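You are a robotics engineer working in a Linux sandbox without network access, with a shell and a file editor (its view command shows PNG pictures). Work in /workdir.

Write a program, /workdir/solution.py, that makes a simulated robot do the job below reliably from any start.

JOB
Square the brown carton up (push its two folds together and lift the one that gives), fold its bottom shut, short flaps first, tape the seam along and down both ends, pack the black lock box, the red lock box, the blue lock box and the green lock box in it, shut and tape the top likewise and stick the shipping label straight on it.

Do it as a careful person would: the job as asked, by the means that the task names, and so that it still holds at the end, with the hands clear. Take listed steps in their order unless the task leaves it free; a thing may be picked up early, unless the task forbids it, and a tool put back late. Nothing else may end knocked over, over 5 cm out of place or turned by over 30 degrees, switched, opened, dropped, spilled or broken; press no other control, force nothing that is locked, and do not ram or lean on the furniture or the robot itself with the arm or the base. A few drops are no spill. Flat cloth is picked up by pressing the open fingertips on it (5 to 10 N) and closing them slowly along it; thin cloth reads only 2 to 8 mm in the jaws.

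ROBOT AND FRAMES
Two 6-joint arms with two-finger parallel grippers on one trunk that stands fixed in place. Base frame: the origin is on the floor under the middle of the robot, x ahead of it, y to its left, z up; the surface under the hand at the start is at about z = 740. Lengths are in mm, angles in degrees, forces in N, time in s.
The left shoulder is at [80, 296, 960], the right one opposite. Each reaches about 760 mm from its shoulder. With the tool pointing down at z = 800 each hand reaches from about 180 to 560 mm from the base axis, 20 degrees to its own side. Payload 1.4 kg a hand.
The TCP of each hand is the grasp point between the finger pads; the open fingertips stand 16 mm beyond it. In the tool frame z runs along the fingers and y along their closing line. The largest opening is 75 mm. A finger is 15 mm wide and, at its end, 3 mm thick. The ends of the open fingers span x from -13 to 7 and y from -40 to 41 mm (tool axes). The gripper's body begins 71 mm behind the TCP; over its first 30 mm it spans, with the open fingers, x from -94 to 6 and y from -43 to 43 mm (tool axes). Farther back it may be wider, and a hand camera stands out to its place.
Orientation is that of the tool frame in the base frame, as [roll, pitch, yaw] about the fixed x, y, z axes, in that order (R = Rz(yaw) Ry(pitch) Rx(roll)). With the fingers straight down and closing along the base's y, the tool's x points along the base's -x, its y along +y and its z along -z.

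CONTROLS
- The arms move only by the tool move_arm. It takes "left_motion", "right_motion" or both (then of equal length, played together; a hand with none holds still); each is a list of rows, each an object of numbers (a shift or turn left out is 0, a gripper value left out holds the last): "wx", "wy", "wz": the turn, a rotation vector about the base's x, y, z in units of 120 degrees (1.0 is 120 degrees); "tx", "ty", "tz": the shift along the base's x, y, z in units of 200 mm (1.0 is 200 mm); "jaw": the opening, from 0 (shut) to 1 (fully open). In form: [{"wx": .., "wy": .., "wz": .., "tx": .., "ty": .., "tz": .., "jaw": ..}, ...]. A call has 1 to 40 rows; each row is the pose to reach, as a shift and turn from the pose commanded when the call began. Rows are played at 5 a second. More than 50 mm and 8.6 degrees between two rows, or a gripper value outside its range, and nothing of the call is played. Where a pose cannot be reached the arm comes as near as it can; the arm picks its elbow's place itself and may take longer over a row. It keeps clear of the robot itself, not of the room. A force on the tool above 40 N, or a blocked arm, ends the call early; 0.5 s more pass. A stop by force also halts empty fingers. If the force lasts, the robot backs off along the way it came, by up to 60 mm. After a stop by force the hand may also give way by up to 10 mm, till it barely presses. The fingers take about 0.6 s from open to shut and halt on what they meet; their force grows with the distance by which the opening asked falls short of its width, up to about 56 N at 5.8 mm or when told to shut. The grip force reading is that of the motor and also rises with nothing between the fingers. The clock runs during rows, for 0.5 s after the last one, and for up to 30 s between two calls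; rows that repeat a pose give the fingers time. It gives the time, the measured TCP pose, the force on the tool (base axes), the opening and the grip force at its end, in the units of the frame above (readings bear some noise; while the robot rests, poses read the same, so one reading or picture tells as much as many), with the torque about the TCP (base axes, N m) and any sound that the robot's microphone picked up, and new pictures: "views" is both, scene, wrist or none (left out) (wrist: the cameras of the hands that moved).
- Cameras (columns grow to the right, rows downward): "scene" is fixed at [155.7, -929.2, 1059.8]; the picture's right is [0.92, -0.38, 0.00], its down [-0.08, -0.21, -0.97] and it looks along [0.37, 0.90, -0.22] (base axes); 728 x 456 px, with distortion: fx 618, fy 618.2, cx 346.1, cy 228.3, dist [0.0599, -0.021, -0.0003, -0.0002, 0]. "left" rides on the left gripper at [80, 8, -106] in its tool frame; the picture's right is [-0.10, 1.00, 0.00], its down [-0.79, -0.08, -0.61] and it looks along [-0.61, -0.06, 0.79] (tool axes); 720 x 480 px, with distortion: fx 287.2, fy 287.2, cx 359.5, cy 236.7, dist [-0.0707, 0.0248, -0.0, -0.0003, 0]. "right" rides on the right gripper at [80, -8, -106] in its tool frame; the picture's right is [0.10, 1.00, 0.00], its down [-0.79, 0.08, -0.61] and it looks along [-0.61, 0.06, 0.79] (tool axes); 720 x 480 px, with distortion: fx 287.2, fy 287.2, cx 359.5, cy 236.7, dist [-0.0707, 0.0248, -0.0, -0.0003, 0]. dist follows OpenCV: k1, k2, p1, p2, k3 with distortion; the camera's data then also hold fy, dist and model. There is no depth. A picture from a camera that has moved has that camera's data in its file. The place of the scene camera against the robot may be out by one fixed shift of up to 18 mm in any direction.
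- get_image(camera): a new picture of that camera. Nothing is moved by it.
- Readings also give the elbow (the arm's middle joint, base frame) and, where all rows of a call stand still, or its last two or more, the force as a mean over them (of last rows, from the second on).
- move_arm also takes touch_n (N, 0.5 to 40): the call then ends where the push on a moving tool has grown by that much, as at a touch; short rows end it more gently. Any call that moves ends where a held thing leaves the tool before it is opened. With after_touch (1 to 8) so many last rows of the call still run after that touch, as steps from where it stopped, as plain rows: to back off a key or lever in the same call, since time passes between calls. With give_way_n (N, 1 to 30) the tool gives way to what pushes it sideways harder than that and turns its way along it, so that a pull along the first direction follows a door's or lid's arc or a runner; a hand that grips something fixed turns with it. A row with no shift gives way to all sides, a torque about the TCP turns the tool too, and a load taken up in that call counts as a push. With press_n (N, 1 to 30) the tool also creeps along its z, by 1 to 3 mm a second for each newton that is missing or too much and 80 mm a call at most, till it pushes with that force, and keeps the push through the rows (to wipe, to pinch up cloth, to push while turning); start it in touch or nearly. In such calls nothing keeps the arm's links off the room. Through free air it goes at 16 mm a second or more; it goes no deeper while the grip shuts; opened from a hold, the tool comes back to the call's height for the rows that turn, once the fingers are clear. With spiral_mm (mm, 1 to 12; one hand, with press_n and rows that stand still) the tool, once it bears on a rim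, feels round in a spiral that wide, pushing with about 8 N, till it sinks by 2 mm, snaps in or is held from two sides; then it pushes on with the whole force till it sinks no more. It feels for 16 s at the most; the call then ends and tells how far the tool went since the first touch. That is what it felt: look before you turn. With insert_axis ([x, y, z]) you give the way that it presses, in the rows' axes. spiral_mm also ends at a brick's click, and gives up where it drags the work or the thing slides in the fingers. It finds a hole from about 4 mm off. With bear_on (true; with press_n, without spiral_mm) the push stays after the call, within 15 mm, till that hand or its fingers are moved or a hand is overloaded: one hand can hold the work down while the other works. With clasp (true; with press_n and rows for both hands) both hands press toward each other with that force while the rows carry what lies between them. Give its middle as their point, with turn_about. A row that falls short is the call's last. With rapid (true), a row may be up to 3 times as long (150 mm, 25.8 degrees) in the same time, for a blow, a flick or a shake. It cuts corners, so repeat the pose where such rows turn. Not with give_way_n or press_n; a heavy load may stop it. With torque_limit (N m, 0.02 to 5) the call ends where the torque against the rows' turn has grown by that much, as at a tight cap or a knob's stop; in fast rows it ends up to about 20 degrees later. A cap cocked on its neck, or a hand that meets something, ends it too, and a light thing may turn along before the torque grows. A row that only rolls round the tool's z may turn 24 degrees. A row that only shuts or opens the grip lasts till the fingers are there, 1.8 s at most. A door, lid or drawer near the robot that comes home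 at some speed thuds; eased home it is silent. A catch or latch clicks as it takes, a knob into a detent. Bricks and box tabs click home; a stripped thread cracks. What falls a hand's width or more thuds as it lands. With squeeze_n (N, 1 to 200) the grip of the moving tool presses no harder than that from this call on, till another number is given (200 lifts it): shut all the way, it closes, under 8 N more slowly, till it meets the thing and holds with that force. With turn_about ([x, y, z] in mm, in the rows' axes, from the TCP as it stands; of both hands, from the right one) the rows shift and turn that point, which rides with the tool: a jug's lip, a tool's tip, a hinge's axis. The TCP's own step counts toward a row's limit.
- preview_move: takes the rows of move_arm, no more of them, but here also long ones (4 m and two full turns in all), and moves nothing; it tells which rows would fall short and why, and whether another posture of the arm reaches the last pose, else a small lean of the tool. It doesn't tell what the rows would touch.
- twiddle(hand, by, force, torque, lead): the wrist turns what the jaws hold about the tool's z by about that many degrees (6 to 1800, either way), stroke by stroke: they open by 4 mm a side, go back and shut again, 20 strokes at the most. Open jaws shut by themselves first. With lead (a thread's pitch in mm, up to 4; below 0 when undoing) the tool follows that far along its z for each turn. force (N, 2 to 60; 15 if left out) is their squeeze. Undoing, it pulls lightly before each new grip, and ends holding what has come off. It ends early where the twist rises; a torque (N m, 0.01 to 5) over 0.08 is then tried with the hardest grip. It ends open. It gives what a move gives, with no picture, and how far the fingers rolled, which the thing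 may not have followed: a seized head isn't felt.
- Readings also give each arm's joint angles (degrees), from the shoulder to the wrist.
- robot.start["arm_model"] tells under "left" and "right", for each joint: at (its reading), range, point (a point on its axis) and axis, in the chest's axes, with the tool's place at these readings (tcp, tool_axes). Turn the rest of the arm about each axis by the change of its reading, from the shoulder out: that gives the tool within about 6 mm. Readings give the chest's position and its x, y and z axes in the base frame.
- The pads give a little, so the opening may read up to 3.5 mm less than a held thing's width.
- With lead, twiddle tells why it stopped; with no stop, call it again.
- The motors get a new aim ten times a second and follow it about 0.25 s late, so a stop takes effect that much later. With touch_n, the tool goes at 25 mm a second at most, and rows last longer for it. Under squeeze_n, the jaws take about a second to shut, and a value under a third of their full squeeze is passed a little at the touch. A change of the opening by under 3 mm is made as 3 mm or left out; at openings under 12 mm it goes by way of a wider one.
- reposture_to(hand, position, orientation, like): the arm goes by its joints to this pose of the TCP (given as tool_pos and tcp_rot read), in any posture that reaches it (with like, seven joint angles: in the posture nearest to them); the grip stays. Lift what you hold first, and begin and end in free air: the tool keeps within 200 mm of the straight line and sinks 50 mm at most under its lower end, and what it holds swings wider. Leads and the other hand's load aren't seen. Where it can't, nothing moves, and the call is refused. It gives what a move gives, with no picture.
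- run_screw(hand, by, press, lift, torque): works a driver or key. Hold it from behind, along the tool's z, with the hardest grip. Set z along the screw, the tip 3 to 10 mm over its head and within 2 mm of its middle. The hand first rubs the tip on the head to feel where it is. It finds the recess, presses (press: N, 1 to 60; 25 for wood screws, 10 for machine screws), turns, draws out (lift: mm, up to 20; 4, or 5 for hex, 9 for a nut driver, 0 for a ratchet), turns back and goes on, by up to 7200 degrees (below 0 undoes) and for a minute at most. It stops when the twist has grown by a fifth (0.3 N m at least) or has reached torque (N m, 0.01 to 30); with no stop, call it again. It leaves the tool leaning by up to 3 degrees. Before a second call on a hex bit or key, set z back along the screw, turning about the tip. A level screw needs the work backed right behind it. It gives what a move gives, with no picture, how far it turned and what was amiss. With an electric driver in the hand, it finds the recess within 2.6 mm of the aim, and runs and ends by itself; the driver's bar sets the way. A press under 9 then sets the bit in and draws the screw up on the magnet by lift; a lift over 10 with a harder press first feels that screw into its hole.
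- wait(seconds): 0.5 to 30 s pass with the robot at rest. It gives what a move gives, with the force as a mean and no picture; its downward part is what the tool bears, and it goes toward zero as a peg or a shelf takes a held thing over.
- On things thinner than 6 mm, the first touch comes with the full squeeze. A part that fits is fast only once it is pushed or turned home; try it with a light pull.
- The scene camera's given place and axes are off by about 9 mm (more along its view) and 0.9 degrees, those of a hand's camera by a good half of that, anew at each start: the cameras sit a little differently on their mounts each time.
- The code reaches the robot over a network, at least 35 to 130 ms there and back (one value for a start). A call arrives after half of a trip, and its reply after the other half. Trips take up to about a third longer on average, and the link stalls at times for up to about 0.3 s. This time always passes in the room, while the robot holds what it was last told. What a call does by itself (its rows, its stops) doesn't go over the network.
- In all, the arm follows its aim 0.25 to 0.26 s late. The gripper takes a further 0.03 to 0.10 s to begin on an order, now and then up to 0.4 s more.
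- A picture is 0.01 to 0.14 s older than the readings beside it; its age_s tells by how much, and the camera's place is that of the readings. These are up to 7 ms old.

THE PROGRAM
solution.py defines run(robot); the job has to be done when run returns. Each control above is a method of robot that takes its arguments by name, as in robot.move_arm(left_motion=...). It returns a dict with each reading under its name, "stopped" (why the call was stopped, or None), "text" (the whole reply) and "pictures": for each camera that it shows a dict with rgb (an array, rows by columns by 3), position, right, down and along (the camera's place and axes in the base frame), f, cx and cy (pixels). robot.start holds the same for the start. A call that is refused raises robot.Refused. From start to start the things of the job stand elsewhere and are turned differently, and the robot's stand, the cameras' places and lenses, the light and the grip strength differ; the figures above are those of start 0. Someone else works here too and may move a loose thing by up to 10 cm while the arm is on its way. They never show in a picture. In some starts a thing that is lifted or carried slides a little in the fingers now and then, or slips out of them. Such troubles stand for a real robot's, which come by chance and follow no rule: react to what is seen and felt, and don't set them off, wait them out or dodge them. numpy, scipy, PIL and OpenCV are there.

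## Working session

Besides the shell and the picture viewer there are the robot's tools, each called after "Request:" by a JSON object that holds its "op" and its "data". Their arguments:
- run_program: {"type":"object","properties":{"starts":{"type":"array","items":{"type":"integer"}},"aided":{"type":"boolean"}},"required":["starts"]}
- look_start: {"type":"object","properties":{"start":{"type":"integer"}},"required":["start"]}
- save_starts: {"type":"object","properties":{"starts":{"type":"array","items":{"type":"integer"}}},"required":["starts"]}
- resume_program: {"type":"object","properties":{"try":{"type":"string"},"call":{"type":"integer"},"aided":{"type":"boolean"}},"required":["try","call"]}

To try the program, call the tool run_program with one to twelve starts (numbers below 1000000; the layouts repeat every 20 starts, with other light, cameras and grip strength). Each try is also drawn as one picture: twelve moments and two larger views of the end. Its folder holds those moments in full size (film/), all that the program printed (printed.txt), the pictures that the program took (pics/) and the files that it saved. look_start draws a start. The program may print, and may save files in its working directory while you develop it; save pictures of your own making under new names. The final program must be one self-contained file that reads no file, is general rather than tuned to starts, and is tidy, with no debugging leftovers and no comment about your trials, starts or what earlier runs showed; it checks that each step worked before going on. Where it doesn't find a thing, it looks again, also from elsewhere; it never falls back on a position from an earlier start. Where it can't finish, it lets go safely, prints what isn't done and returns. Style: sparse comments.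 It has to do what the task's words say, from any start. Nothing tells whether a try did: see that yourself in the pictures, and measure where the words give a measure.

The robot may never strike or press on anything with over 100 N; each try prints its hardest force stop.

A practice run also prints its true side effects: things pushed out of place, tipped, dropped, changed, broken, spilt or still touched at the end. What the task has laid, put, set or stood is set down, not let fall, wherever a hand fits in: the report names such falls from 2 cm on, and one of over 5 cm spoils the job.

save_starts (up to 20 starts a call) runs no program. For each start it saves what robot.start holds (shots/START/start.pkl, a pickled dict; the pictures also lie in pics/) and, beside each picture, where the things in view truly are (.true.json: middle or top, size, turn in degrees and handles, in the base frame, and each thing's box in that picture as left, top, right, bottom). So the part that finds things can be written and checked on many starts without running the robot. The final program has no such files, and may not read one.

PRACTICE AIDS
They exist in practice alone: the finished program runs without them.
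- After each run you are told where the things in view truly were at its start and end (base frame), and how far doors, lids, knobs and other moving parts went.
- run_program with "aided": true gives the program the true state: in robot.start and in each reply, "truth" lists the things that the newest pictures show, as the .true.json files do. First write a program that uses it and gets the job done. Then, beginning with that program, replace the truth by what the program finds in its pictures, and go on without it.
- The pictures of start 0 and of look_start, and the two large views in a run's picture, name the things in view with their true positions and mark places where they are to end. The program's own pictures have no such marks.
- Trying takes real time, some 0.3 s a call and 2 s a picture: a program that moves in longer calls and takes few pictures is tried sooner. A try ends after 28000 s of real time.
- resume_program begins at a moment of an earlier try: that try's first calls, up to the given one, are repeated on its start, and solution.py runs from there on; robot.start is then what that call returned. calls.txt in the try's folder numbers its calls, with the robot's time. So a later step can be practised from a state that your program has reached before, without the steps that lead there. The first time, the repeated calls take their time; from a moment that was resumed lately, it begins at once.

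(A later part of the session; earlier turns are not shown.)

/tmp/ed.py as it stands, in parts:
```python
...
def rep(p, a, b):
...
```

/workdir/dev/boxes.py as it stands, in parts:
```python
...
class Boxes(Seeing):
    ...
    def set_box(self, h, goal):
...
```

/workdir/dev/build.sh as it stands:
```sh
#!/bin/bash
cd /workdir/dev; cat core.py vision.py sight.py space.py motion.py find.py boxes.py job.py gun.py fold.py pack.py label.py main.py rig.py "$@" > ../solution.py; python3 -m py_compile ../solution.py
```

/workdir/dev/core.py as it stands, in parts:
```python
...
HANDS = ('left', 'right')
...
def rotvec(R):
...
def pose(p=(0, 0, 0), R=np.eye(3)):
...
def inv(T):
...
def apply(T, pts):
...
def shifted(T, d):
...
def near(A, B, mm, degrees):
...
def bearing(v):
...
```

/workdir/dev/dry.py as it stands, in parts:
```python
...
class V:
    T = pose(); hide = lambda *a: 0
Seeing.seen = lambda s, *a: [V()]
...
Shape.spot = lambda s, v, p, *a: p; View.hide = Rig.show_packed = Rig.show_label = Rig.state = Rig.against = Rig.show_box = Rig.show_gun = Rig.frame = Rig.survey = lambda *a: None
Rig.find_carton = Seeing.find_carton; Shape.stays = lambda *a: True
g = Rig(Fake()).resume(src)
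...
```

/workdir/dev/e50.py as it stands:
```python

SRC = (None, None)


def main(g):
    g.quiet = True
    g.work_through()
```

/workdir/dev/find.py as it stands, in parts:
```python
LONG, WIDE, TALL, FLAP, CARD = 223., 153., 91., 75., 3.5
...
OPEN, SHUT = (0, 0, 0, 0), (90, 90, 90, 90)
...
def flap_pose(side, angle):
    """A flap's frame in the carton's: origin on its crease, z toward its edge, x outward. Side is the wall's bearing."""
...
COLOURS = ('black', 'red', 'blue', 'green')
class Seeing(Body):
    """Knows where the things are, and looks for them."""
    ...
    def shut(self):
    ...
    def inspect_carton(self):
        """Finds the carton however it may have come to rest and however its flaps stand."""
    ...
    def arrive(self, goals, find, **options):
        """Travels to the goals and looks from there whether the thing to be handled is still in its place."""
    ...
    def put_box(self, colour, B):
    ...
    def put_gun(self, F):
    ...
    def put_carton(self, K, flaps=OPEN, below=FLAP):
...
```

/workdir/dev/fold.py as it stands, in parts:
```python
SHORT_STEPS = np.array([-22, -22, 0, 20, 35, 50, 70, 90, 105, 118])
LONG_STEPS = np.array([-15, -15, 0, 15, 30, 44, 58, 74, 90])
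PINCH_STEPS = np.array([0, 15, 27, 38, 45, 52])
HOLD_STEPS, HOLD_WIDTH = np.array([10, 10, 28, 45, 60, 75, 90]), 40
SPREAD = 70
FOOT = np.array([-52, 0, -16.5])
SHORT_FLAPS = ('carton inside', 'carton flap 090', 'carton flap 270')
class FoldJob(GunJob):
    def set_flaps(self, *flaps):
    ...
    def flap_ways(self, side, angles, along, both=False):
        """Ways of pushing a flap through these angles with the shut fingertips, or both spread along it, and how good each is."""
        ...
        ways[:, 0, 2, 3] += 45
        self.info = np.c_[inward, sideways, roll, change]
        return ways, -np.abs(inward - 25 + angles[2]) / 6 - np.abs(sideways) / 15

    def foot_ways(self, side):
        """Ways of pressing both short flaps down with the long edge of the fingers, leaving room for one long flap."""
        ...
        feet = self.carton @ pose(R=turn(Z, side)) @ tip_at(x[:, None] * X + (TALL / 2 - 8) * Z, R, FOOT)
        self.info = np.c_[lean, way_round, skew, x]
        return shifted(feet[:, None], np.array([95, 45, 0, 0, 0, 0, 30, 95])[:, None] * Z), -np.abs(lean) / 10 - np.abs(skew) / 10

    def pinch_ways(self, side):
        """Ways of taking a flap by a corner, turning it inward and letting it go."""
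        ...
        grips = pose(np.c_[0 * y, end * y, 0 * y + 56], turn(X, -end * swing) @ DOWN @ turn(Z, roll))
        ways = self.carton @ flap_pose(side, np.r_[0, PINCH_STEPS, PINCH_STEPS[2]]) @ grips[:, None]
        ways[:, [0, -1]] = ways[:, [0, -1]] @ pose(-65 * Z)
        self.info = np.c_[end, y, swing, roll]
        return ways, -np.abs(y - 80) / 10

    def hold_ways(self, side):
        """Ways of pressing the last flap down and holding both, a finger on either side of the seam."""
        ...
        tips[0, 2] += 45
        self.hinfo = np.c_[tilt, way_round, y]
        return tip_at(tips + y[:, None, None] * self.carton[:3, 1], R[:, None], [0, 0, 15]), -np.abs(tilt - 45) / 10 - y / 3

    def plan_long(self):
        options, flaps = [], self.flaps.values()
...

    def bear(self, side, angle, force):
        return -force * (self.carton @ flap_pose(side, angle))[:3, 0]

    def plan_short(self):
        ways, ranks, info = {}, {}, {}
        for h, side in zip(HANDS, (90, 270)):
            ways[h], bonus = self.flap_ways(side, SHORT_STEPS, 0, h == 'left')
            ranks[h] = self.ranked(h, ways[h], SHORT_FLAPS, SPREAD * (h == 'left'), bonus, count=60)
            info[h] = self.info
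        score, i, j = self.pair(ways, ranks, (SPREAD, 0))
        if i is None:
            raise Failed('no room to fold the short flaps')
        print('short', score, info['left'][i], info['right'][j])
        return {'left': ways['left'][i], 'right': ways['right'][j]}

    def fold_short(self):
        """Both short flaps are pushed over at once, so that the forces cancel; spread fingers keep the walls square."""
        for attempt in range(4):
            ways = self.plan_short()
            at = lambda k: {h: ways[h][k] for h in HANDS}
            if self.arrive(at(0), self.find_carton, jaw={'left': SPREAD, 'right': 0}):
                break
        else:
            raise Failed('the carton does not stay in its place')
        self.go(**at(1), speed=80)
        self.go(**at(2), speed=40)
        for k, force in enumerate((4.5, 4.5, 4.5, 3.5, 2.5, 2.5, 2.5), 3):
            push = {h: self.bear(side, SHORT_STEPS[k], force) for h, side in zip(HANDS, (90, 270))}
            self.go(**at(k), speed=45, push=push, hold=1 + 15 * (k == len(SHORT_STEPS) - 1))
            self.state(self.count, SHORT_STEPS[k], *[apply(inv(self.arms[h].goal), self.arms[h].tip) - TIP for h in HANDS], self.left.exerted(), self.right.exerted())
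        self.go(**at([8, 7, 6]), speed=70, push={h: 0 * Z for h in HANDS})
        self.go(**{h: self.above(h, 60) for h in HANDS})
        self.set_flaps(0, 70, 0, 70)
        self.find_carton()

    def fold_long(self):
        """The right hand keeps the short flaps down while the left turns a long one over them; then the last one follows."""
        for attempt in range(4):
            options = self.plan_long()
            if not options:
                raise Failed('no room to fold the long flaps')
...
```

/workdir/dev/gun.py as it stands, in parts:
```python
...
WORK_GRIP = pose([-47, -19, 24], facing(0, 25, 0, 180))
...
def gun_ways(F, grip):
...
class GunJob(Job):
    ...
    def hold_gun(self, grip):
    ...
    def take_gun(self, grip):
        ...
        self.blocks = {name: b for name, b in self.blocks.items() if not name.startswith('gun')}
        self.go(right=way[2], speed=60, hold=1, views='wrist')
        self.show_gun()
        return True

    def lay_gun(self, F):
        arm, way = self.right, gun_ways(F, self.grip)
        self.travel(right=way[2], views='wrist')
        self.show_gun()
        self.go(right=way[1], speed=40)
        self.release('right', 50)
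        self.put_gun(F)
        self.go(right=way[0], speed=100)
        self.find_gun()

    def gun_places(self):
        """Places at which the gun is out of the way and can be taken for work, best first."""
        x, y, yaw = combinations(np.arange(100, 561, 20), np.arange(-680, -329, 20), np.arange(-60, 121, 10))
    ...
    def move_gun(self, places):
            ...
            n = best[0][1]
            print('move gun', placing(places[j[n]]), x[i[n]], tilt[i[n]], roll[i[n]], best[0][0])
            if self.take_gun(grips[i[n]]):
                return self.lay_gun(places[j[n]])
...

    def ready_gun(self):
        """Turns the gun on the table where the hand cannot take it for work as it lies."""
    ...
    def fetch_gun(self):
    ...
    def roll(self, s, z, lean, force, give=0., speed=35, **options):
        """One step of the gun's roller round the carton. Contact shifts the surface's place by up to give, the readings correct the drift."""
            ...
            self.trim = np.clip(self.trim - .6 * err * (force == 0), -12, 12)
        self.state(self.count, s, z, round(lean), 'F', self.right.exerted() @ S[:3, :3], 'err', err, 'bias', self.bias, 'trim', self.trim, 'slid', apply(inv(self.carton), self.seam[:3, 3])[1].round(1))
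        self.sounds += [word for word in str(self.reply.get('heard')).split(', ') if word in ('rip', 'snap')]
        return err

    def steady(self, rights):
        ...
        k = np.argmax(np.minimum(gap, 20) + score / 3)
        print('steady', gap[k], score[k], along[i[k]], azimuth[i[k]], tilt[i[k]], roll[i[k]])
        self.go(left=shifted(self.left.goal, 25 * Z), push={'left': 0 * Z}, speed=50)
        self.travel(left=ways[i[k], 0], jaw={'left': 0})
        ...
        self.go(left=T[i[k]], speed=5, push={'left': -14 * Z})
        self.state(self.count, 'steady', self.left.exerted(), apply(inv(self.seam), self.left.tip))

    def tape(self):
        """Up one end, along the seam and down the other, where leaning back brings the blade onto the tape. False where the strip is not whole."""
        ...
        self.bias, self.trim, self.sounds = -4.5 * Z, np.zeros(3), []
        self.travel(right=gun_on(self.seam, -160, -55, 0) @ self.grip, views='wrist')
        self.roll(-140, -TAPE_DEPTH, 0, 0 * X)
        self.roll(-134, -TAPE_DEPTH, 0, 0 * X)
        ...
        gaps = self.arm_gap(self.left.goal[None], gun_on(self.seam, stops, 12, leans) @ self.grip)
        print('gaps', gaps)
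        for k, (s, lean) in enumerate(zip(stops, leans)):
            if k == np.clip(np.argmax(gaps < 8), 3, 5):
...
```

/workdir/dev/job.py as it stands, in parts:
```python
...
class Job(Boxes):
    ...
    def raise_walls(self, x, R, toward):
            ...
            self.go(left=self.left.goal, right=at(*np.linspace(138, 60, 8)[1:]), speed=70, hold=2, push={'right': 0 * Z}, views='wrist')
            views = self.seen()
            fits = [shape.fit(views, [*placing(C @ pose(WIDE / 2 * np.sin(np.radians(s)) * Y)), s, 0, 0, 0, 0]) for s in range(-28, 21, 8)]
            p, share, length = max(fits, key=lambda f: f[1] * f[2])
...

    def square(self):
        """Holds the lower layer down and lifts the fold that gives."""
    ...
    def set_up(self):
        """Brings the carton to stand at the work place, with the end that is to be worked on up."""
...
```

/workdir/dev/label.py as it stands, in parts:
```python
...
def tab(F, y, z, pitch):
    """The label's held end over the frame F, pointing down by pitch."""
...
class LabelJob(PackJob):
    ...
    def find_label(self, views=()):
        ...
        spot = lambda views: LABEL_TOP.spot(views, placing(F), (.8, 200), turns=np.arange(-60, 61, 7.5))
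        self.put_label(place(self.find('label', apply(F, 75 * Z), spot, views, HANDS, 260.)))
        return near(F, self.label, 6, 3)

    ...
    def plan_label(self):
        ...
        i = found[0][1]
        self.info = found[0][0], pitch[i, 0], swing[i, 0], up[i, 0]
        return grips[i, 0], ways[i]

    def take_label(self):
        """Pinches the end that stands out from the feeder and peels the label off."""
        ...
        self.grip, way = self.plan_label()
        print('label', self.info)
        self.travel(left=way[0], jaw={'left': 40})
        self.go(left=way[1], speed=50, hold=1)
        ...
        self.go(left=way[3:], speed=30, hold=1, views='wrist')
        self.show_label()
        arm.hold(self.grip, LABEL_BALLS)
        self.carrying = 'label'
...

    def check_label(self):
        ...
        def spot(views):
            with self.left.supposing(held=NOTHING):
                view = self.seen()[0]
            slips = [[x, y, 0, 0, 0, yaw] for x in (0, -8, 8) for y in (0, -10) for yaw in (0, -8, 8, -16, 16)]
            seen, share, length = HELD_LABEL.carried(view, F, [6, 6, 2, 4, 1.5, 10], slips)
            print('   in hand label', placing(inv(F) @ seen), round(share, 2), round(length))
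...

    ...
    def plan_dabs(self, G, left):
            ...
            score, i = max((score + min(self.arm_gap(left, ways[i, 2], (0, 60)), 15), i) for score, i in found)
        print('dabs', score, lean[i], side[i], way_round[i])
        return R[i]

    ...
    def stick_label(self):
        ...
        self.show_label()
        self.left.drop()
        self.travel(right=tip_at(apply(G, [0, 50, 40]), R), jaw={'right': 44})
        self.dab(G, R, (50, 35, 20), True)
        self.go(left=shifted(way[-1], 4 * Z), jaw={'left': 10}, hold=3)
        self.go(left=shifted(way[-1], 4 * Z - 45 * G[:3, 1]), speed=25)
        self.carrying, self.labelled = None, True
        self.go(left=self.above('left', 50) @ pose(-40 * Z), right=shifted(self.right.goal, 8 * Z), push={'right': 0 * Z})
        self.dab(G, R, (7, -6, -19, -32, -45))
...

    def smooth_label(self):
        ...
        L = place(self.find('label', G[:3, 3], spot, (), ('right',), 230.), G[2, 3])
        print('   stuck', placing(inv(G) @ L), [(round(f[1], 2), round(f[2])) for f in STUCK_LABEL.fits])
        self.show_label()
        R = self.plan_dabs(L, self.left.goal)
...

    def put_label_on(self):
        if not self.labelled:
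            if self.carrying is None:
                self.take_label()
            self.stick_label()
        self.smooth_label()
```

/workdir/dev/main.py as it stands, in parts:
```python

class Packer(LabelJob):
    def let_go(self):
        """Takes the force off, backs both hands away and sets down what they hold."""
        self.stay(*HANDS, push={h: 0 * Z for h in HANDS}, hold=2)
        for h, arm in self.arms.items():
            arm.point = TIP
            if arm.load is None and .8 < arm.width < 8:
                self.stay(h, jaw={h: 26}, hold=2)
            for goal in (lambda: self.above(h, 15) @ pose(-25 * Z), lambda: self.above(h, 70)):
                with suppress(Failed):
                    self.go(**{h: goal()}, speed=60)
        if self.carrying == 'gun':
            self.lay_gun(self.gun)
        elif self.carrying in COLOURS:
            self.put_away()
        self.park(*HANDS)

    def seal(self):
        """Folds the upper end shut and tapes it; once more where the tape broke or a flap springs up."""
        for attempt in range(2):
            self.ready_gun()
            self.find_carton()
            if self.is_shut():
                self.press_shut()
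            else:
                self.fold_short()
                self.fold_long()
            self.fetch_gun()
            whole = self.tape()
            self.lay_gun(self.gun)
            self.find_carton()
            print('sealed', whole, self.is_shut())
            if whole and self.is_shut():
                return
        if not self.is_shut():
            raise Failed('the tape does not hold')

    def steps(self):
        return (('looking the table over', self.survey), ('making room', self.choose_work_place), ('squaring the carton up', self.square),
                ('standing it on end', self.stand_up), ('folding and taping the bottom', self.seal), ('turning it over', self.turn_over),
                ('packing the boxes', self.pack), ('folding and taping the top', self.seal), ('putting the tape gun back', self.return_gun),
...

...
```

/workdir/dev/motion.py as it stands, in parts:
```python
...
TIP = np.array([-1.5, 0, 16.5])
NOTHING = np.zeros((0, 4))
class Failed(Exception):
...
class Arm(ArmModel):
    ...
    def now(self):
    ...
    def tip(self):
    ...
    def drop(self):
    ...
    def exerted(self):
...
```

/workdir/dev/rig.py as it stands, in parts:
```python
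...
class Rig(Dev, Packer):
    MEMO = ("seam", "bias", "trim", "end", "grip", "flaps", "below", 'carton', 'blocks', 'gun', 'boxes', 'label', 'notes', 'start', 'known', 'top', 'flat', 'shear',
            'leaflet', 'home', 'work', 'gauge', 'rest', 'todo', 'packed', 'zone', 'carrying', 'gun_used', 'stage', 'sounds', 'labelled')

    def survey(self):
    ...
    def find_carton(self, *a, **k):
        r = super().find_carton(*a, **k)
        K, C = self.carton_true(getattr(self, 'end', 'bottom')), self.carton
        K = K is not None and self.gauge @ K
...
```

```bash
cd /workdir/dev; cat sight.py; grep -n "^def \|^class \|    def " vision.py
```

```text
class Plan(View):
    """What most pictures show on one level, as seen from straight above."""

    def __init__(self, views, z, step=2.):
        self.grid, self.step = level_grid(z, step, (-80, -800), (900, 520)), step
        weights = np.zeros((5,) + self.grid.shape[:2], np.float32)
        tones = np.zeros(weights.shape + (3,), np.int16)
        for view in views:
            tone, seen = view.sample(self.grid, view.tone)
            steep = seen / ((self.grid - view.T[:3, 3]) ** 2).sum(-1) * (view.T[2, 3] - z)
            i, j = np.nonzero(steep > weights.min(0))
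            slot = weights[:, i, j].argmin(0)
            weights[slot, i, j], tones[slot, i, j] = steep[i, j], tone[i, j]
        tones = np.where(weights[..., None] > 0, tones, np.take_along_axis(tones, weights.argmax(0)[None, ..., None], 0))
        self.tone, self.free = np.sort(tones, 0)[2], (weights.max(0) > 0).astype(np.uint8)

    def project(self, P):
        return (P[..., :2] - self.grid[0, 0, :2]) / [self.step, -self.step]

    def sight(self, P):
        return 0 * P - 1e4 * Z, np.full(P.shape[:-1], self.step)


def ramp(x, zero, one):
    return np.clip((x - zero) / (one - zero), 0, 1)


def like_card(t):
    return ramp(t[..., 0] - t[..., 1], .18, .36) * ramp(np.abs(t[..., 0] + .62 * t[..., 1]), .2, .1)


def like_paper(t):
    return ramp(np.hypot(t[..., 0], t[..., 1] + .05), .3, .12)


def like_tape(t):
    return ramp(t[..., 0] - t[..., 1], 0, .3)


def like_blue(t):
    return ramp(t[..., 1] - t[..., 0], .12, .32) * ramp(t[..., 1], -.02, .06)


def like_table(t):
    return ramp(t[..., 0], -.04, -.09) * ramp(t[..., 0], -.4, -.3) * ramp(t[..., 1], .06, 0)


def contrast(inner, outer):
    return np.sqrt(((inner - outer) ** 2) @ np.array([3, 3, 1], np.float32))


class Shape:
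    """A thing as convex faces that follow from some values (first x, y, yaw), each face with the colour to be expected on it."""

    def __init__(self, faces, likes, step, doubt=(30, 30, 20)):
        self.faces = faces if callable(faces) else lambda p: apply(place(p), np.array(faces))
        self.likes, self.step, self.doubt = likes, step, np.array(doubt, float)

    def likeness(self, face, inner, outer):
        like = lambda t: np.choose(np.minimum(face, len(self.likes) - 1), [f(t) for f in self.likes])
        return like(inner) * (inner[..., 2] > outer[..., 2] if self.likes[0] is like_paper else 1 - .7 * like(outer))

    def rims(self, view, faces, spacing):
        """Points on the outlines in view: each one's face, its weights of the corners, and the way out across the line of sight."""
        count, corners = faces.shape[:2]
        edges = np.roll(faces, -1, 1) - faces
        parts = np.maximum(norm(edges, axis=-1) / spacing + .5, 1).astype(int).ravel()
        first = np.repeat(np.arange(len(parts)), parts)
        share = np.concatenate([(np.arange(n) + .5) / n for n in parts])[:, None]
        face, eye = first // corners, np.eye(count * corners)
        W = eye[first] * (1 - share) + eye[face * corners + (first + 1) % corners] * share
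        P = W @ faces.reshape(-1, 3)
        ray = unit(view.sight(P)[0])
        out = unit(np.cross(edges.reshape(-1, 3)[first], ray) + 1e-9)
        lean = (out * (P - faces.mean(1)[face])).sum(1)
        out *= np.sign(lean)[:, None]
        P = P + 3 * out
        normals = unit(np.cross(edges[:, 0], edges[:, corners // 4]))
        back = (P @ normals.T - (faces[:, 0] * normals).sum(1)) / (ray @ normals.T + 1e-9)
        Q = P[:, None] - back[..., None] * ray[:, None]
        within = ((Q[:, :, None] - faces) * np.cross(normals[:, None], edges)).sum(-1).min(-1) > 0
        kind = np.minimum(np.arange(count), len(self.likes) - 1)
        keep = ~(within & (back > np.where(kind[face, None] == kind, -20, 8))).any(1) & (np.abs(lean) > 2)
        return face[keep], W[keep], out[keep]

    def search(self, views, guess, span, turns, count=1):
        """The best places and yaws on a grid round a guess."""
        shifts = np.transpose(combinations(*[np.arange(-(s // self.step), s // self.step + 1) * self.step for s in np.broadcast_to(span, 2)], [0.]))
        scores = np.zeros((len(turns), len(shifts)))
        for row, angle in zip(scores, turns):
            faces = self.faces(guess + angle * (np.arange(len(guess)) == 2))
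            for view in views:
                face, W, out = self.rims(view, faces, 4 * self.step)
                P = W @ faces.reshape(-1, 3)
                for k in range(0, len(shifts) if len(P) else 0, 4000):
                    (inner, a), (outer, b) = [view.tones(P + s * self.step * out + shifts[k:k + 4000, None]) for s in (-.8, .8)]
                    row[k:k + 4000] += (self.likeness(face, inner, outer) * np.tanh(2 * contrast(inner, outer)) * (a & b)).mean(1)
        found = []
        for n in range(count):
            i, j = np.unravel_index(scores.argmax(), scores.shape)
            found.append(guess + np.r_[shifts[j, :2], turns[i], np.zeros(len(guess) - 3)])
            scores[:, norm(shifts - shifts[j], axis=1) < 35] = -1
        return found

    def fit(self, views, guess):
        """Draws the outlines onto the edges in the pictures. Gives the values, the share of the outline in view that was met, and the length met."""
        p, spacing = np.array(guess, float), min(self.step, 8)
        across = np.linspace(-1, 1, 33)[:, None]
        for reach in np.geomspace(1.3 * self.step, 2, 5):
            faces, rows = self.faces(p), []
            for view in views:
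                face, W, out = self.rims(view, faces, spacing)
                if not len(face):
                    continue
                P = W @ faces.reshape(-1, 3)
                pixel = view.sight(P)[1]
                t, half = (reach + pixel) * across, np.maximum(pixel, reach / 14)
                (deep, _), (inner, a), (outer, b), (beyond, _) = [view.tones(P + (t + s * half)[..., None] * out) for s in (-2.2, -1, 1, 2.2)]
                edge = contrast(inner, outer) * self.likeness(face, deep, beyond)
                peak = np.argmax(np.sqrt(edge) * (1 - .5 * across ** 2), 0), np.arange(len(P))
                crest = np.maximum(edge - .7 * edge[peak], 0) * (np.abs(t - t[peak]) < 2 * half)
                target = (P * out).sum(1) + (crest * t).sum(0) / (crest.sum(0) + 1e-9)
                strength = ramp(edge[peak], .04, .3) * (peak[0] % 32 > 0)
                rows.append([x[(a & b)[10:23].all(0)] for x in (W, out, target, strength, .4 + .6 * pixel)])
            if sum(len(r[0]) for r in rows) < 6:
                return p, 0., 0.
            W, out, target, strength, noise = map(np.concatenate, zip(*rows))
            miss = lambda p: (W @ self.faces(p).reshape(-1, 3) * out).sum(1) - target
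            J = np.array([miss(p + d) - miss(p - d) for d in .5 * np.eye(len(p))]).T
            for width in reach / np.array([1, 2, 3, 5]):
                r = miss(p)
                w = strength / (noise + width / 3) ** 2 / (1 + (r / (noise + width)) ** 2) ** 2 / 2
                p = p - np.linalg.solve(J.T * w @ J + np.diag(self.doubt ** -2), J.T @ (w * r) + (p - guess) / self.doubt ** 2)
        met = ramp(strength, 0, .4) * ramp(np.abs(miss(p)) / noise, 4, 2)
        return p, met.mean(), met.sum() * spacing

    def spot(self, views, guess, least, span=120, turns=np.arange(-48, 49, 6), right=lambda p: True):
        """The values that fit best, near a guess or else within a span of it; None where too little of the outline is met."""
        guess = np.array(guess, float)
        fits = [self.fit(views, guess)]
        if fits[0][1] < (1 + least[0]) / 2 or fits[0][2] < least[1] or not right(fits[0][0]):
            fits += [self.fit(views, p) for p in self.search(views, guess, span, turns, 4)]
        fits = [f for f in fits if right(f[0])]
        self.fits = fits  # dev
        fits = [f for f in fits if f[1] > least[0] and f[2] > least[1]]
        return max(fits, key=lambda f: f[1] * f[2])[0] if fits else None

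    def stays(self, views, known):
        """Whether pictures from close by agree with the known values."""
        p, share, length = Shape(self.faces, self.likes, self.step, np.r_[4, 4, 2, self.doubt[3:] / 6]).fit(views, known)
        self.fits = [(p, share, length)]  # dev
        print('   stays', (p - known)[:3], round(share, 2), round(length))  # dev
        return share > .6 and length > 250 and norm((p - known)[:3] * [1, 1, 2]) < 9

    def carried(self, views, F, doubt, slips):
        """The true pose of a thing in the hand that should be at F and may have slipped by one of the given amounts."""
        local = self.faces(np.zeros(3)) - TABLE * Z
        moved = lambda p: F @ pose(p[:3], turn(p[3:]))
        free = Shape(lambda p: apply(moved(p), local), self.likes, self.step, doubt)
        p, share, length = max((free.fit(views, np.array(slip, float)) for slip in slips), key=lambda f: f[1] * f[2])
        return moved(p), share, length


def place(p, z=TABLE):
    return pose([p[0], p[1], z], turn(Z, p[2]))


def placing(T):
    return np.array([T[0, 3], T[1, 3], bearing(T[:3, 0])])


def rectangle(x0, x1, y0, y1, z=0.):
    return np.array([[x0, y0, z], [x1, y0, z], [x1, y1, z], [x0, y1, z]], float)


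def ring(corners, parts=4):
    return np.linspace(corners, np.roll(corners, -1, 0), parts, endpoint=False, axis=1).reshape(-1, 3)


def circle(x, y, z, radius):
    return np.array([[x, y, z] + radius * heading(a) for a in np.arange(16) * 22.5])


BOX_TOP = Shape([rectangle(-43, 43, -23.3, 23.3, 36)], [like_paper], 5)
PACKED_TOP = Shape([rectangle(-43, 43, -23.3, 23.3, 36 + FLOOR)], [like_paper], 5)
LABEL_TOP = Shape([rectangle(-38, 38, -57, 57, 75)], [like_paper], 6)
STUCK_LABEL = Shape([rectangle(-38, 38, -57, 57, 95)], [like_paper], 6)
HELD_LABEL = Shape([[[-38, *a], [38, *a], [38, *b], [-38, *b]] for a, b in (((-15, 0), (18, -1)), ((18, -1), (50, -6)), ((50, -6), (97, -17)))], [like_paper], 6)
FLAT_CARTON = Shape([rectangle(-119, 119, -40, 109, 9), rectangle(-122, 122, -261, -40, 11)], [like_card], 12)
GUN = Shape([circle(35, 7, 54, 55.3), circle(35, 7, 54, 37.2), ring(rectangle(-154, -24, -29, -10, 46))] +
            [ring(rectangle(-154, -24, 15, 46, y)[:, [0, 2, 1]]) for y in (-29, -10)], [like_tape, like_blue, like_blue], 8)
LEAFLET = Shape([[[-210, -98, 2], [210, -98, 2], [210, 52, 262], [-210, 52, 262]]], [like_paper], 18)
BOX_TONES = {'black': (0, 0), 'red': (.75, -.05), 'blue': (-.33, .45), 'green': (-.45, -.27)}


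def box_colour(views, B):
    border = apply(B, ring(rectangle(-45.5, 45.5, -26, 26, 36), 10))[None]
    tones = np.concatenate([t[m] for t, m in (v.tones(border) for v in views)] + [np.zeros((1, 3))])
    return min(BOX_TONES, key=lambda c: np.median(norm(tones[:, :2] - BOX_TONES[c], axis=1)))


def table_outline(plan):
    mask = cv2.morphologyEx(((like_table(plan.tone / 1000) > .5) & (plan.free > 0)).astype(np.uint8), cv2.MORPH_OPEN, np.ones((9, 9)))
    count, parts, stats, _ = cv2.connectedComponentsWithStats(mask)
    large = np.isin(parts, 1 + np.flatnonzero(stats[1:, cv2.CC_STAT_AREA] > 4000))
    return cv2.convexHull(plan.grid[large][:, :2].astype(np.float32))
6:def finger_hulls(width):
15:class View:
18:    def __init__(self, pic, hand=None, read=None, width=75.):
33:    def tone(self):
40:    def tones(self, P):
44:    def sight(self, P):
49:    def hide_balls(self, P, r):
53:    def hide(self, T, hulls, margin=0):
65:    def project(self, P):
74:    def rays(self, u):
79:    def on_level(self, u, z):
83:    def sample(self, P, image=None):
91:def level_grid(z, step, lo=(50, -700), hi=(950, 560)):
96:def features(view, grid, sift):
108:def feature_tracks(views):
135:def known_levels(P, usable):
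150:def calibrate(views, arms):
```

```bash
cd /workdir/dev; cat > /tmp/e1.py <<'EOF'
from ed import *
f='fold.py'
rep(f,"        self.info = np.c_[inward, sideways, roll, change]\n","        self.info = np.c_[inward, sideways, roll, change]  # dev\n")
rep(f,"        self.info = np.c_[lean, way_round, skew, x]\n","")
rep(f,"        self.info = np.c_[end, y, swing, roll]\n","")
rep(f,"        self.hinfo = np.c_[tilt, way_round, y]\n","        self.hinfo = np.c_[tilt, way_round, y]  # dev\n")
rep(f,"flap_pose(side, np.r_[0, PINCH_STEPS, PINCH_STEPS[2]])","flap_pose(side, np.maximum(np.r_[0, PINCH_STEPS, PINCH_STEPS[2]], min(self.flaps[side], 45)))")
s=open(f).read()
a=s.index("    def plan_long(self):")
s=s[:a]+'''    def bear(self, side, angle, force):
        return -force * (self.carton @ flap_pose(side, angle))[:3, 0]

    def plan_short(self):
        ways, ranks = {}, {}
        for h, side in zip(HANDS, (90, 270)):
            ways[h], bonus = self.flap_ways(side, SHORT_STEPS, 0, h == 'left')
            ranks[h] = self.ranked(h, ways[h], SHORT_FLAPS, SPREAD * (h == 'left'), bonus, count=60)
        score, i, j = self.pair(ways, ranks, (SPREAD, 0))
        if i is None:
            raise Failed('no room to fold the short flaps')
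        print('short', score)  # dev
        return {'left': ways['left'][i], 'right': ways['right'][j]}

    def fold_short(self):
        """Both short flaps are pushed over at once, so that the forces cancel; spread fingers keep the walls square."""
        for attempt in range(4):
            self.set_up()
            ways = self.plan_short()
            at = lambda k: {h: ways[h][k] for h in HANDS}
            if self.arrive(at(0), self.find_carton, jaw={'left': SPREAD, 'right': 0}):
                break
        else:
            raise Failed('the carton does not stay in its place')
        self.go(**at(1), speed=80)
        self.go(**at(2), speed=40)
        for k, force in enumerate((4.5, 4.5, 4.5, 3.5, 2.5, 2.5, 2.5), 3):
            push = {h: self.bear(side, SHORT_STEPS[k], force) for h, side in zip(HANDS, (90, 270))}
            self.go(**at(k), speed=45, push=push, hold=1 + 15 * (k == len(SHORT_STEPS) - 1))
            self.state(self.count, SHORT_STEPS[k], self.left.exerted(), self.right.exerted())  # dev
        self.go(**at([8, 7, 6]), speed=70, push={h: 0 * Z for h in HANDS})
        self.go(**{h: self.above(h, 60) for h in HANDS})
        self.set_flaps(0, 70, 0, 70)
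        self.find_carton()

    def plan_long(self):
        """The long flap that goes first, the left hand's way with it, and the right hand's way onto the short flaps."""
        options, flaps = [], dict(self.flaps)
        for side in [side for side in (0, 180) if flaps[180 - side] < flaps[side] + 18]:
            (ways, bonus), (feet, ease) = self.pinch_ways(side), self.foot_ways(side)
            self.set_flaps(-5, 98, -5, 98)
            ranks = {'left': self.ranked('left', ways, ('carton inside', f'carton flap {side:03}'), 4, bonus, most=6, count=80)}
            self.set_flaps(*np.roll([42, 90, -10, 90], side // 90))
            ranks['right'] = self.ranked('right', feet, SHORT_FLAPS, 0, ease, most=8, count=40)
            self.set_flaps(*flaps.values())
            score, i, j = self.pair({'right': feet, 'left': ways[:, [0, 1, 1, 2, 3, 4, 4, 4]]}, ranks)
            if i is not None:
                options.append((score, side, ways[i], feet[j]))
        if not options:
            raise Failed('no room to fold the long flaps')
        print('long', [o[:2] for o in options])  # dev
        return max(options, key=lambda o: o[0])[1:]

    def fold_long(self):
        """The right hand keeps the short flaps down while the left turns a long one over them; then the last one follows."""
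        for attempt in range(4):
            self.set_up()
            side, pinch, foot = self.plan_long()
            if self.arrive({'left': pinch[0], 'right': foot[0]}, self.find_carton, jaw={'right': 0, 'left': 30}):
                break
        else:
            raise Failed('the carton does not stay in its place')
        self.right.point = FOOT
        self.go(left=pinch[1], right=foot[1], speed=60)
        self.go(left=pinch[1], right=foot[2], speed=40, push={'right': -4 * Z}, jaw={'left': 0}, squeeze_n=40, hold=2)
        self.state(self.count, 'foot', self.right.exerted(), self.left.width)  # dev
        self.go(left=pinch[2:5], spin=20, push={'left': -3 * Z}, hold=1)
        if not 1 < self.left.width < 6:
            raise Failed('the first long flap is not in the fingers')
        self.go(right=foot[-1], speed=80, push={'right': 0 * Z})
        self.right.point = TIP
        self.go(left=pinch[5:7], spin=20)
        self.state(self.count, 'turned')  # dev
        self.set_flaps(*np.roll([PINCH_STEPS[-1], 88, 0, 88], side // 90))
        way, hold = self.plan_last(side)
        self.push_last(180 - side, way)
        if not self.taped:
            self.draw_square(180 - side)
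        self.go(left=pinch[5:2:-1], spin=25, push={'left': 0 * Z})
        self.stay('left', jaw={'left': 26}, hold=2)
        self.go(left=pinch[7], speed=60)
        self.state(self.count, 'let go')  # dev
        self.set_flaps(*np.roll([28, 90, 90, 90], side // 90))
        self.hold_shut(side, self.carton @ hold)
        self.go(right=self.above('right', 60), push={'right': 0 * Z})
        self.state(self.count, 'held', self.left.exerted())  # dev

    def plan_last(self, side):
        """In the carton's frame: the right fingertips' way on the flap opposite, and the left ones' way to hold both down."""
        other = 180 - side
        ways, bonus = zip(*[self.flap_ways(other, LONG_STEPS, y * (1 - other / 90)) for y in (-5, -20, -35)])
        ways, bonus = np.concatenate(ways), np.concatenate([b - 2 * k for k, b in enumerate(bonus)])
        ranks = {'right': self.ranked('right', ways, SHORT_FLAPS + (f'carton flap {other:03}', f'carton wall {other}'), 0, bonus, False, 8, 120)}
        holds, bonus = self.hold_ways(side)
        ranks['left'] = self.ranked('left', holds, 'carton', HOLD_WIDTH, bonus)
        score, i, j = self.pair({'left': holds, 'right': ways[:, [-1] * len(HOLD_STEPS)]}, ranks, (HOLD_WIDTH, 0))
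        if i is None:
            raise Failed('no room to fold the last flap')
        print('last', score, self.hinfo[i], self.info[j % len(self.info)], j // len(self.info))  # dev
        return inv(self.carton) @ ways[j], inv(self.carton) @ holds[i]

    def push_last(self, side, way):
        """The fingertips stay a little ahead of the flap and press harder where it lags. The left hand's pinch tells how the carton yields."""
        pinch, force, k = self.left.goal, 7., 3
        grip, across = apply(inv(self.carton), self.left.tip), self.carton[:3, 0] @ self.left.now[:3, :3]
        self.travel(right=self.carton @ way[0])
        self.go(right=self.carton @ way[1], speed=80)
        self.go(right=self.carton @ way[2], speed=40)
        for step in range(12):
            push = self.bear(side, LONG_STEPS[k], force)
            self.go(left=pinch, right=self.carton @ way[k], speed=45, push={'right': push, 'left': -push * [1, 1, 0] - 3 * Z}, hold=1)
            K = place([*self.left.tip[:2], bearing(self.left.now[:3, :3] @ across)], self.carton[2, 3]) @ pose(grip * [-1, -1, 0])
            self.put_carton(K, self.flaps.values(), self.below)
            x, y, z = apply(inv(self.carton @ flap_pose(side, LONG_STEPS[k])), apply(self.right.now, [-1.5, 0, 12]))
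            lag = np.degrees(np.arctan2(x - 6, z))
            self.state(self.count, LONG_STEPS[k], 'lag', round(lag), 'r', round(z), round(force, 1), placing(self.carton), self.left.exerted(), self.right.exerted())  # dev
            force = np.clip(force + lag / 6, 6, 12)
            k += lag < 8
            if k == len(way):
                return self.stay('right', push={'right': -10 * Z})
        raise Failed('the last flap does not fold')

    def draw_square(self, side):
        """The fingertips on the last flap draw its wall along until the corners are square."""
        skew = np.radians(np.clip(self.shear + .5, -1.8, 1.8)) * WIDE * (side / 90 - 1)
        along = np.sign(skew) * self.carton[:3, 1]
        before = (self.right.tip - self.left.tip) @ along
        for step in range(6 * (abs(skew) > 1)):
            self.go(right=shifted(self.right.goal, 4 * along), rows=2, hold=1)
            self.state(self.count, 'draw', round(skew, 1), round((self.right.tip - self.left.tip) @ along - before, 1))  # dev
            if (self.right.tip - self.left.tip) @ along - before > abs(skew):
                break

    def hold_shut(self, side, way):
        self.travel(left=way[0], jaw={'left': HOLD_WIDTH})
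        self.go(left=way[1:3], speed=60)
        for k, force in enumerate((3.5, 6, 6.5), 3):
            self.go(left=way[k], speed=45, push={'left': self.bear(side, HOLD_STEPS[k], force)})
            self.state(self.count, self.left.exerted())  # dev
        self.go(left=way[-1], speed=30, push={'left': -15 * Z}, hold=2)

    def press_shut(self):
        """Presses both long flaps down where they have been folded before."""
        ways, bonus = self.hold_ways(0)
        ways = shifted(ways[:, -1:], np.array([60, 0])[:, None] * Z)
        found = self.ranked('left', ways, 'carton', HOLD_WIDTH, bonus)
        if not found:
            raise Failed('the carton is out of reach')
        self.travel(left=ways[found[0][1], 0], jaw={'left': HOLD_WIDTH})
        self.go(left=ways[found[0][1], 1], speed=30, push={'left': -15 * Z}, hold=2)

    def fold(self):
        """Ends with the left hand holding the upper end shut."""
        if min(self.flaps[0], self.flaps[180]) > 55:
            self.press_shut()
        else:
            if min(self.flaps[90], self.flaps[270]) < 55 and max(self.flaps[0], self.flaps[180]) < 20:
                self.fold_short()
            self.fold_long()
        self.set_flaps(*SHUT)
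        self.find_carton(hands=('right',))
        if not self.shut:
            raise Failed('the flaps are not down')
'''
open(f,'w').write(s)

f='gun.py'
rep(f,"""        self.go(right=way[2], speed=60, hold=1, views='wrist')
        self.show_gun()
        return True
""","""        self.go(right=way[2], speed=60, hold=1, views='wrist')
        self.check_gun()
        return True

    def check_gun(self):
        \"\"\"Looks how the gun sits in the fingers.\"\"\"
        arm = self.right
        if arm.width < 15:
            raise Failed('the tape gun has left the fingers')
        F, slips = arm.now @ inv(self.grip), [[x, 0, 0, 0, pitch, 0] for x in (0, -12, 12) for pitch in (0, 10)]
        seen, share, length = GUN.carried(self.seen(False), F, [8, 1, 4, 1, 5, 1], slips)
        print('   in hand gun', (inv(F) @ seen)[:3, 3], rotvec((inv(F) @ seen)[:3, :3]), round(share, 2), round(length))  # dev
        self.show_gun()  # dev
        if share > .65 and length > 200 and not near(F @ pose(40 * Z), seen @ pose(40 * Z), 10, 8):
            self.hold_gun(inv(seen) @ arm.now)
""")
rep(f,"""        arm, way = self.right, gun_ways(F, self.grip)
        self.travel(right=way[2], views='wrist')
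        self.show_gun()
""","""        self.travel(right=gun_ways(F, self.grip)[2], hold=1, views='wrist')
        self.check_gun()
        way = gun_ways(F, self.grip)
""")
rep(f,"tilt[i[n]], roll[i[n]], best[0][0])\n","tilt[i[n]], roll[i[n]], best[0][0])  # dev\n")
rep(f,"self.seam[:3, 3])[1].round(1))\n","self.seam[:3, 3])[1].round(1))  # dev\n")
rep(f,"tilt[i[k]], roll[i[k]])\n","tilt[i[k]], roll[i[k]])  # dev\n")
rep(f,"apply(inv(self.seam), self.left.tip))\n","apply(inv(self.seam), self.left.tip))  # dev\n")
rep(f,"        print('gaps', gaps)\n","")
rep(f,"""-160, -55, 0) @ self.grip, views='wrist')
""","""-160, -55, 0) @ self.grip, hold=1, views='wrist')
        self.check_gun()
        if not near(self.grip, WORK_GRIP, 1, 1):
            raise Failed('the tape gun has slid in the fingers')
""")

f='label.py'
rep(f,"spot, views, HANDS, 260.)","spot, views, ('left',), 260.)")
rep(f,"        self.info = found[0][0], pitch[i, 0], swing[i, 0], up[i, 0]\n","        print('label', found[0][0], pitch[i, 0], swing[i, 0], up[i, 0])  # dev\n")
rep(f,"        print('label', self.info)\n","")
s=open(f).read().replace("self.show_label()\n","self.show_label()  # dev\n"); open(f,'w').write(s)
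rep(f,"""                view = self.seen()[0]
""","""                views = self.seen()
""")
rep(f,"HELD_LABEL.carried(view,","HELD_LABEL.carried(views,")
rep(f,"round(share, 2), round(length))\n","round(share, 2), round(length))  # dev\n")
rep(f,"side[i], way_round[i])\n","side[i], way_round[i])  # dev\n")
rep(f,"for f in STUCK_LABEL.fits])\n","for f in STUCK_LABEL.fits])  # dev\n")
rep(f,"""        self.left.drop()
        self.travel(right""","""        self.left.held = NOTHING
        self.travel(right""")
rep(f,"""        self.carrying, self.labelled = None, True
""","""        self.left.drop()
        self.carrying, self.labelled = None, True
""")
rep(f,"""            if self.carrying is None:
                self.take_label()
""","""            if self.carrying is None:
                self.set_up()
                self.take_label()
""")
open(f,'a').write('''
    def put_label_back(self):
        way = tab(self.label @ pose(75 * Z), -42, [70, 3], 15) @ self.grip
        self.travel(left=way[0])
        self.go(left=way[1], speed=30)
        self.release('left', 10)
        self.go(left=way[1] @ pose(-50 * Z), speed=25)
''')

open('main.py','w').write('''

class Packer(LabelJob):
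    def back_off(self, h):
        arm, height = self.arms[h], 70
        if arm.load is None:
            arm.point = TIP
            if .8 < arm.width < 8:
                self.stay(h, jaw={h: 26}, hold=2)
        if self.carton is not None and (np.abs(apply(inv(self.carton), arm.tip)[:2]) < [WIDE / 2, LONG / 2]).all():
            height = max(height, self.carton[2, 3] + TALL / 2 + FLAP + 30 - arm.tip[2])
        for goal in (lambda: self.above(h, 15) @ pose(-15 * Z), lambda: self.above(h, height)):
            with suppress(Failed):
                self.go(**{h: goal()}, speed=60)

    def recover(self):
        """Takes the force off, backs both hands away, sets down what they hold and finds what may have moved."""
        thing, lost = self.carrying, False
        h = 'left' if self.left.load else 'right'
        self.stay(*HANDS, push={h: 0 * Z for h in HANDS}, hold=3)
        if thing not in (None, 'label') and self.arms[h].width < 15:
            F = place(placing(self.arms[h].now @ inv(self.grip)))
            self.put_gun(F) if thing == 'gun' else self.put_box(thing, F)
            self.release(h, 0)
            lost = True
        for hand in HANDS:
            self.back_off(hand)
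        if self.carton is not None:
            with suppress(Failed):
                self.inspect_carton()
        if thing == 'gun':
            self.find_gun() if lost else self.lay_gun(self.gun)
        elif thing in COLOURS:
            self.seek_box(thing) if lost else self.set_box(h, self.boxes[thing])
        self.park(*HANDS)

    def seal(self):
        """Folds the upper end shut and tapes it; once more where the tape broke or a flap springs up."""
        for attempt in range(2):
            self.ready_gun()
            self.find_carton()
            self.set_up()
            self.fold()
            self.fetch_gun()
            whole = self.tape()
            self.lay_gun(self.gun)
            self.find_carton()
            print('sealed', whole, self.shut)  # dev
            if not self.shut:
                raise Failed('the tape does not hold')
            if whole:
                break
        self.taped += 1

    def steps(self):
        return (('looking the table over', self.survey), ('making room', self.choose_work_place), ('squaring the carton up', self.square),
                ('standing it on end', self.set_up), ('folding and taping the bottom', self.seal), ('turning it over', self.set_up),
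                ('packing the boxes', self.pack), ('folding and taping the top', self.seal), ('putting the tape gun back', self.return_gun),
                ('labelling', self.put_label_on), ('clearing the hands', lambda: self.park(*HANDS)))

    def work_through(self):
        steps, trouble = self.steps(), (Failed, self.robot.Refused)
        for k, (name, step) in enumerate(steps):
            if not self.first <= k < self.last: continue  # dev
            for attempt in range(5):
                try:
                    print('STEP', k, name, self.count, self.reply['time'], round(time.process_time()))  # dev
                    step()
                    break
                except trouble as reason:
                    print(f'Trouble with {name}: {reason}')
                    print('TROUBLE at', self.count)  # dev
                for retry in range(2):
                    with suppress(*trouble):
                        self.recover()
                        break
                    print('RECOVERY failed', self.count)  # dev
            else:
                with suppress(*trouble):
                    if self.carrying == 'label':
                        self.put_label_back()
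                    self.park(*HANDS)
                return print('Not done: ' + ', '.join(name for name, step in steps[k:]))
        print('DONE', self.count, self.reply['time'])  # dev
''')

f='rig.py'
rep(f,"'sounds', 'labelled')\n","""'sounds', 'labelled', 'taped')
    first, last = 0, 99

    def work(self, first=0, last=99):
        self.first, self.last, self.quiet = first, last, True
        self.taped = max(self.taped, (first > 4) + (first > 7))
        self.work_through()
""".replace("def work(","def do("))
rep(f,"self.carton_true(getattr(self, 'end', 'bottom'))","self.carton_true('top' if self.below < FLAP else 'bottom')")
f='dry.py'
rep(f,"    T = pose(); hide = lambda *a: 0","    T = pose(); hide = lambda *a: 0; hand = 'right'")
rep(f,"Rig.find_carton = Seeing.find_carton;","Rig.inspect_carton = Rig.find_carton = Seeing.find_carton;")
open('e50.py','w').write("\n\nSRC = (None, None)\n\n\ndef main(g):\n    g.do()\n")
EOF
PYTHONPATH=. python3 /tmp/e1.py && ./build.sh e50.py && cd .. && ls runs | grep 074 && grep -m2 STEP runs/074_start100/out.txt runs/074_start121/out.txt; nproc
```

```text
074_start100
074_start121
074_start142
074_start163
074_start184
074_start206
runs/074_start100/out.txt:STEP 0 looking the table over 0 0.0 1
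runs/074_start100/out.txt:STEP 1 making room 17 81.5 37
runs/074_start121/out.txt:STEP 0 looking the table over 0 0.0 1
runs/074_start121/out.txt:STEP 1 making room 17 81.7 33
2
```

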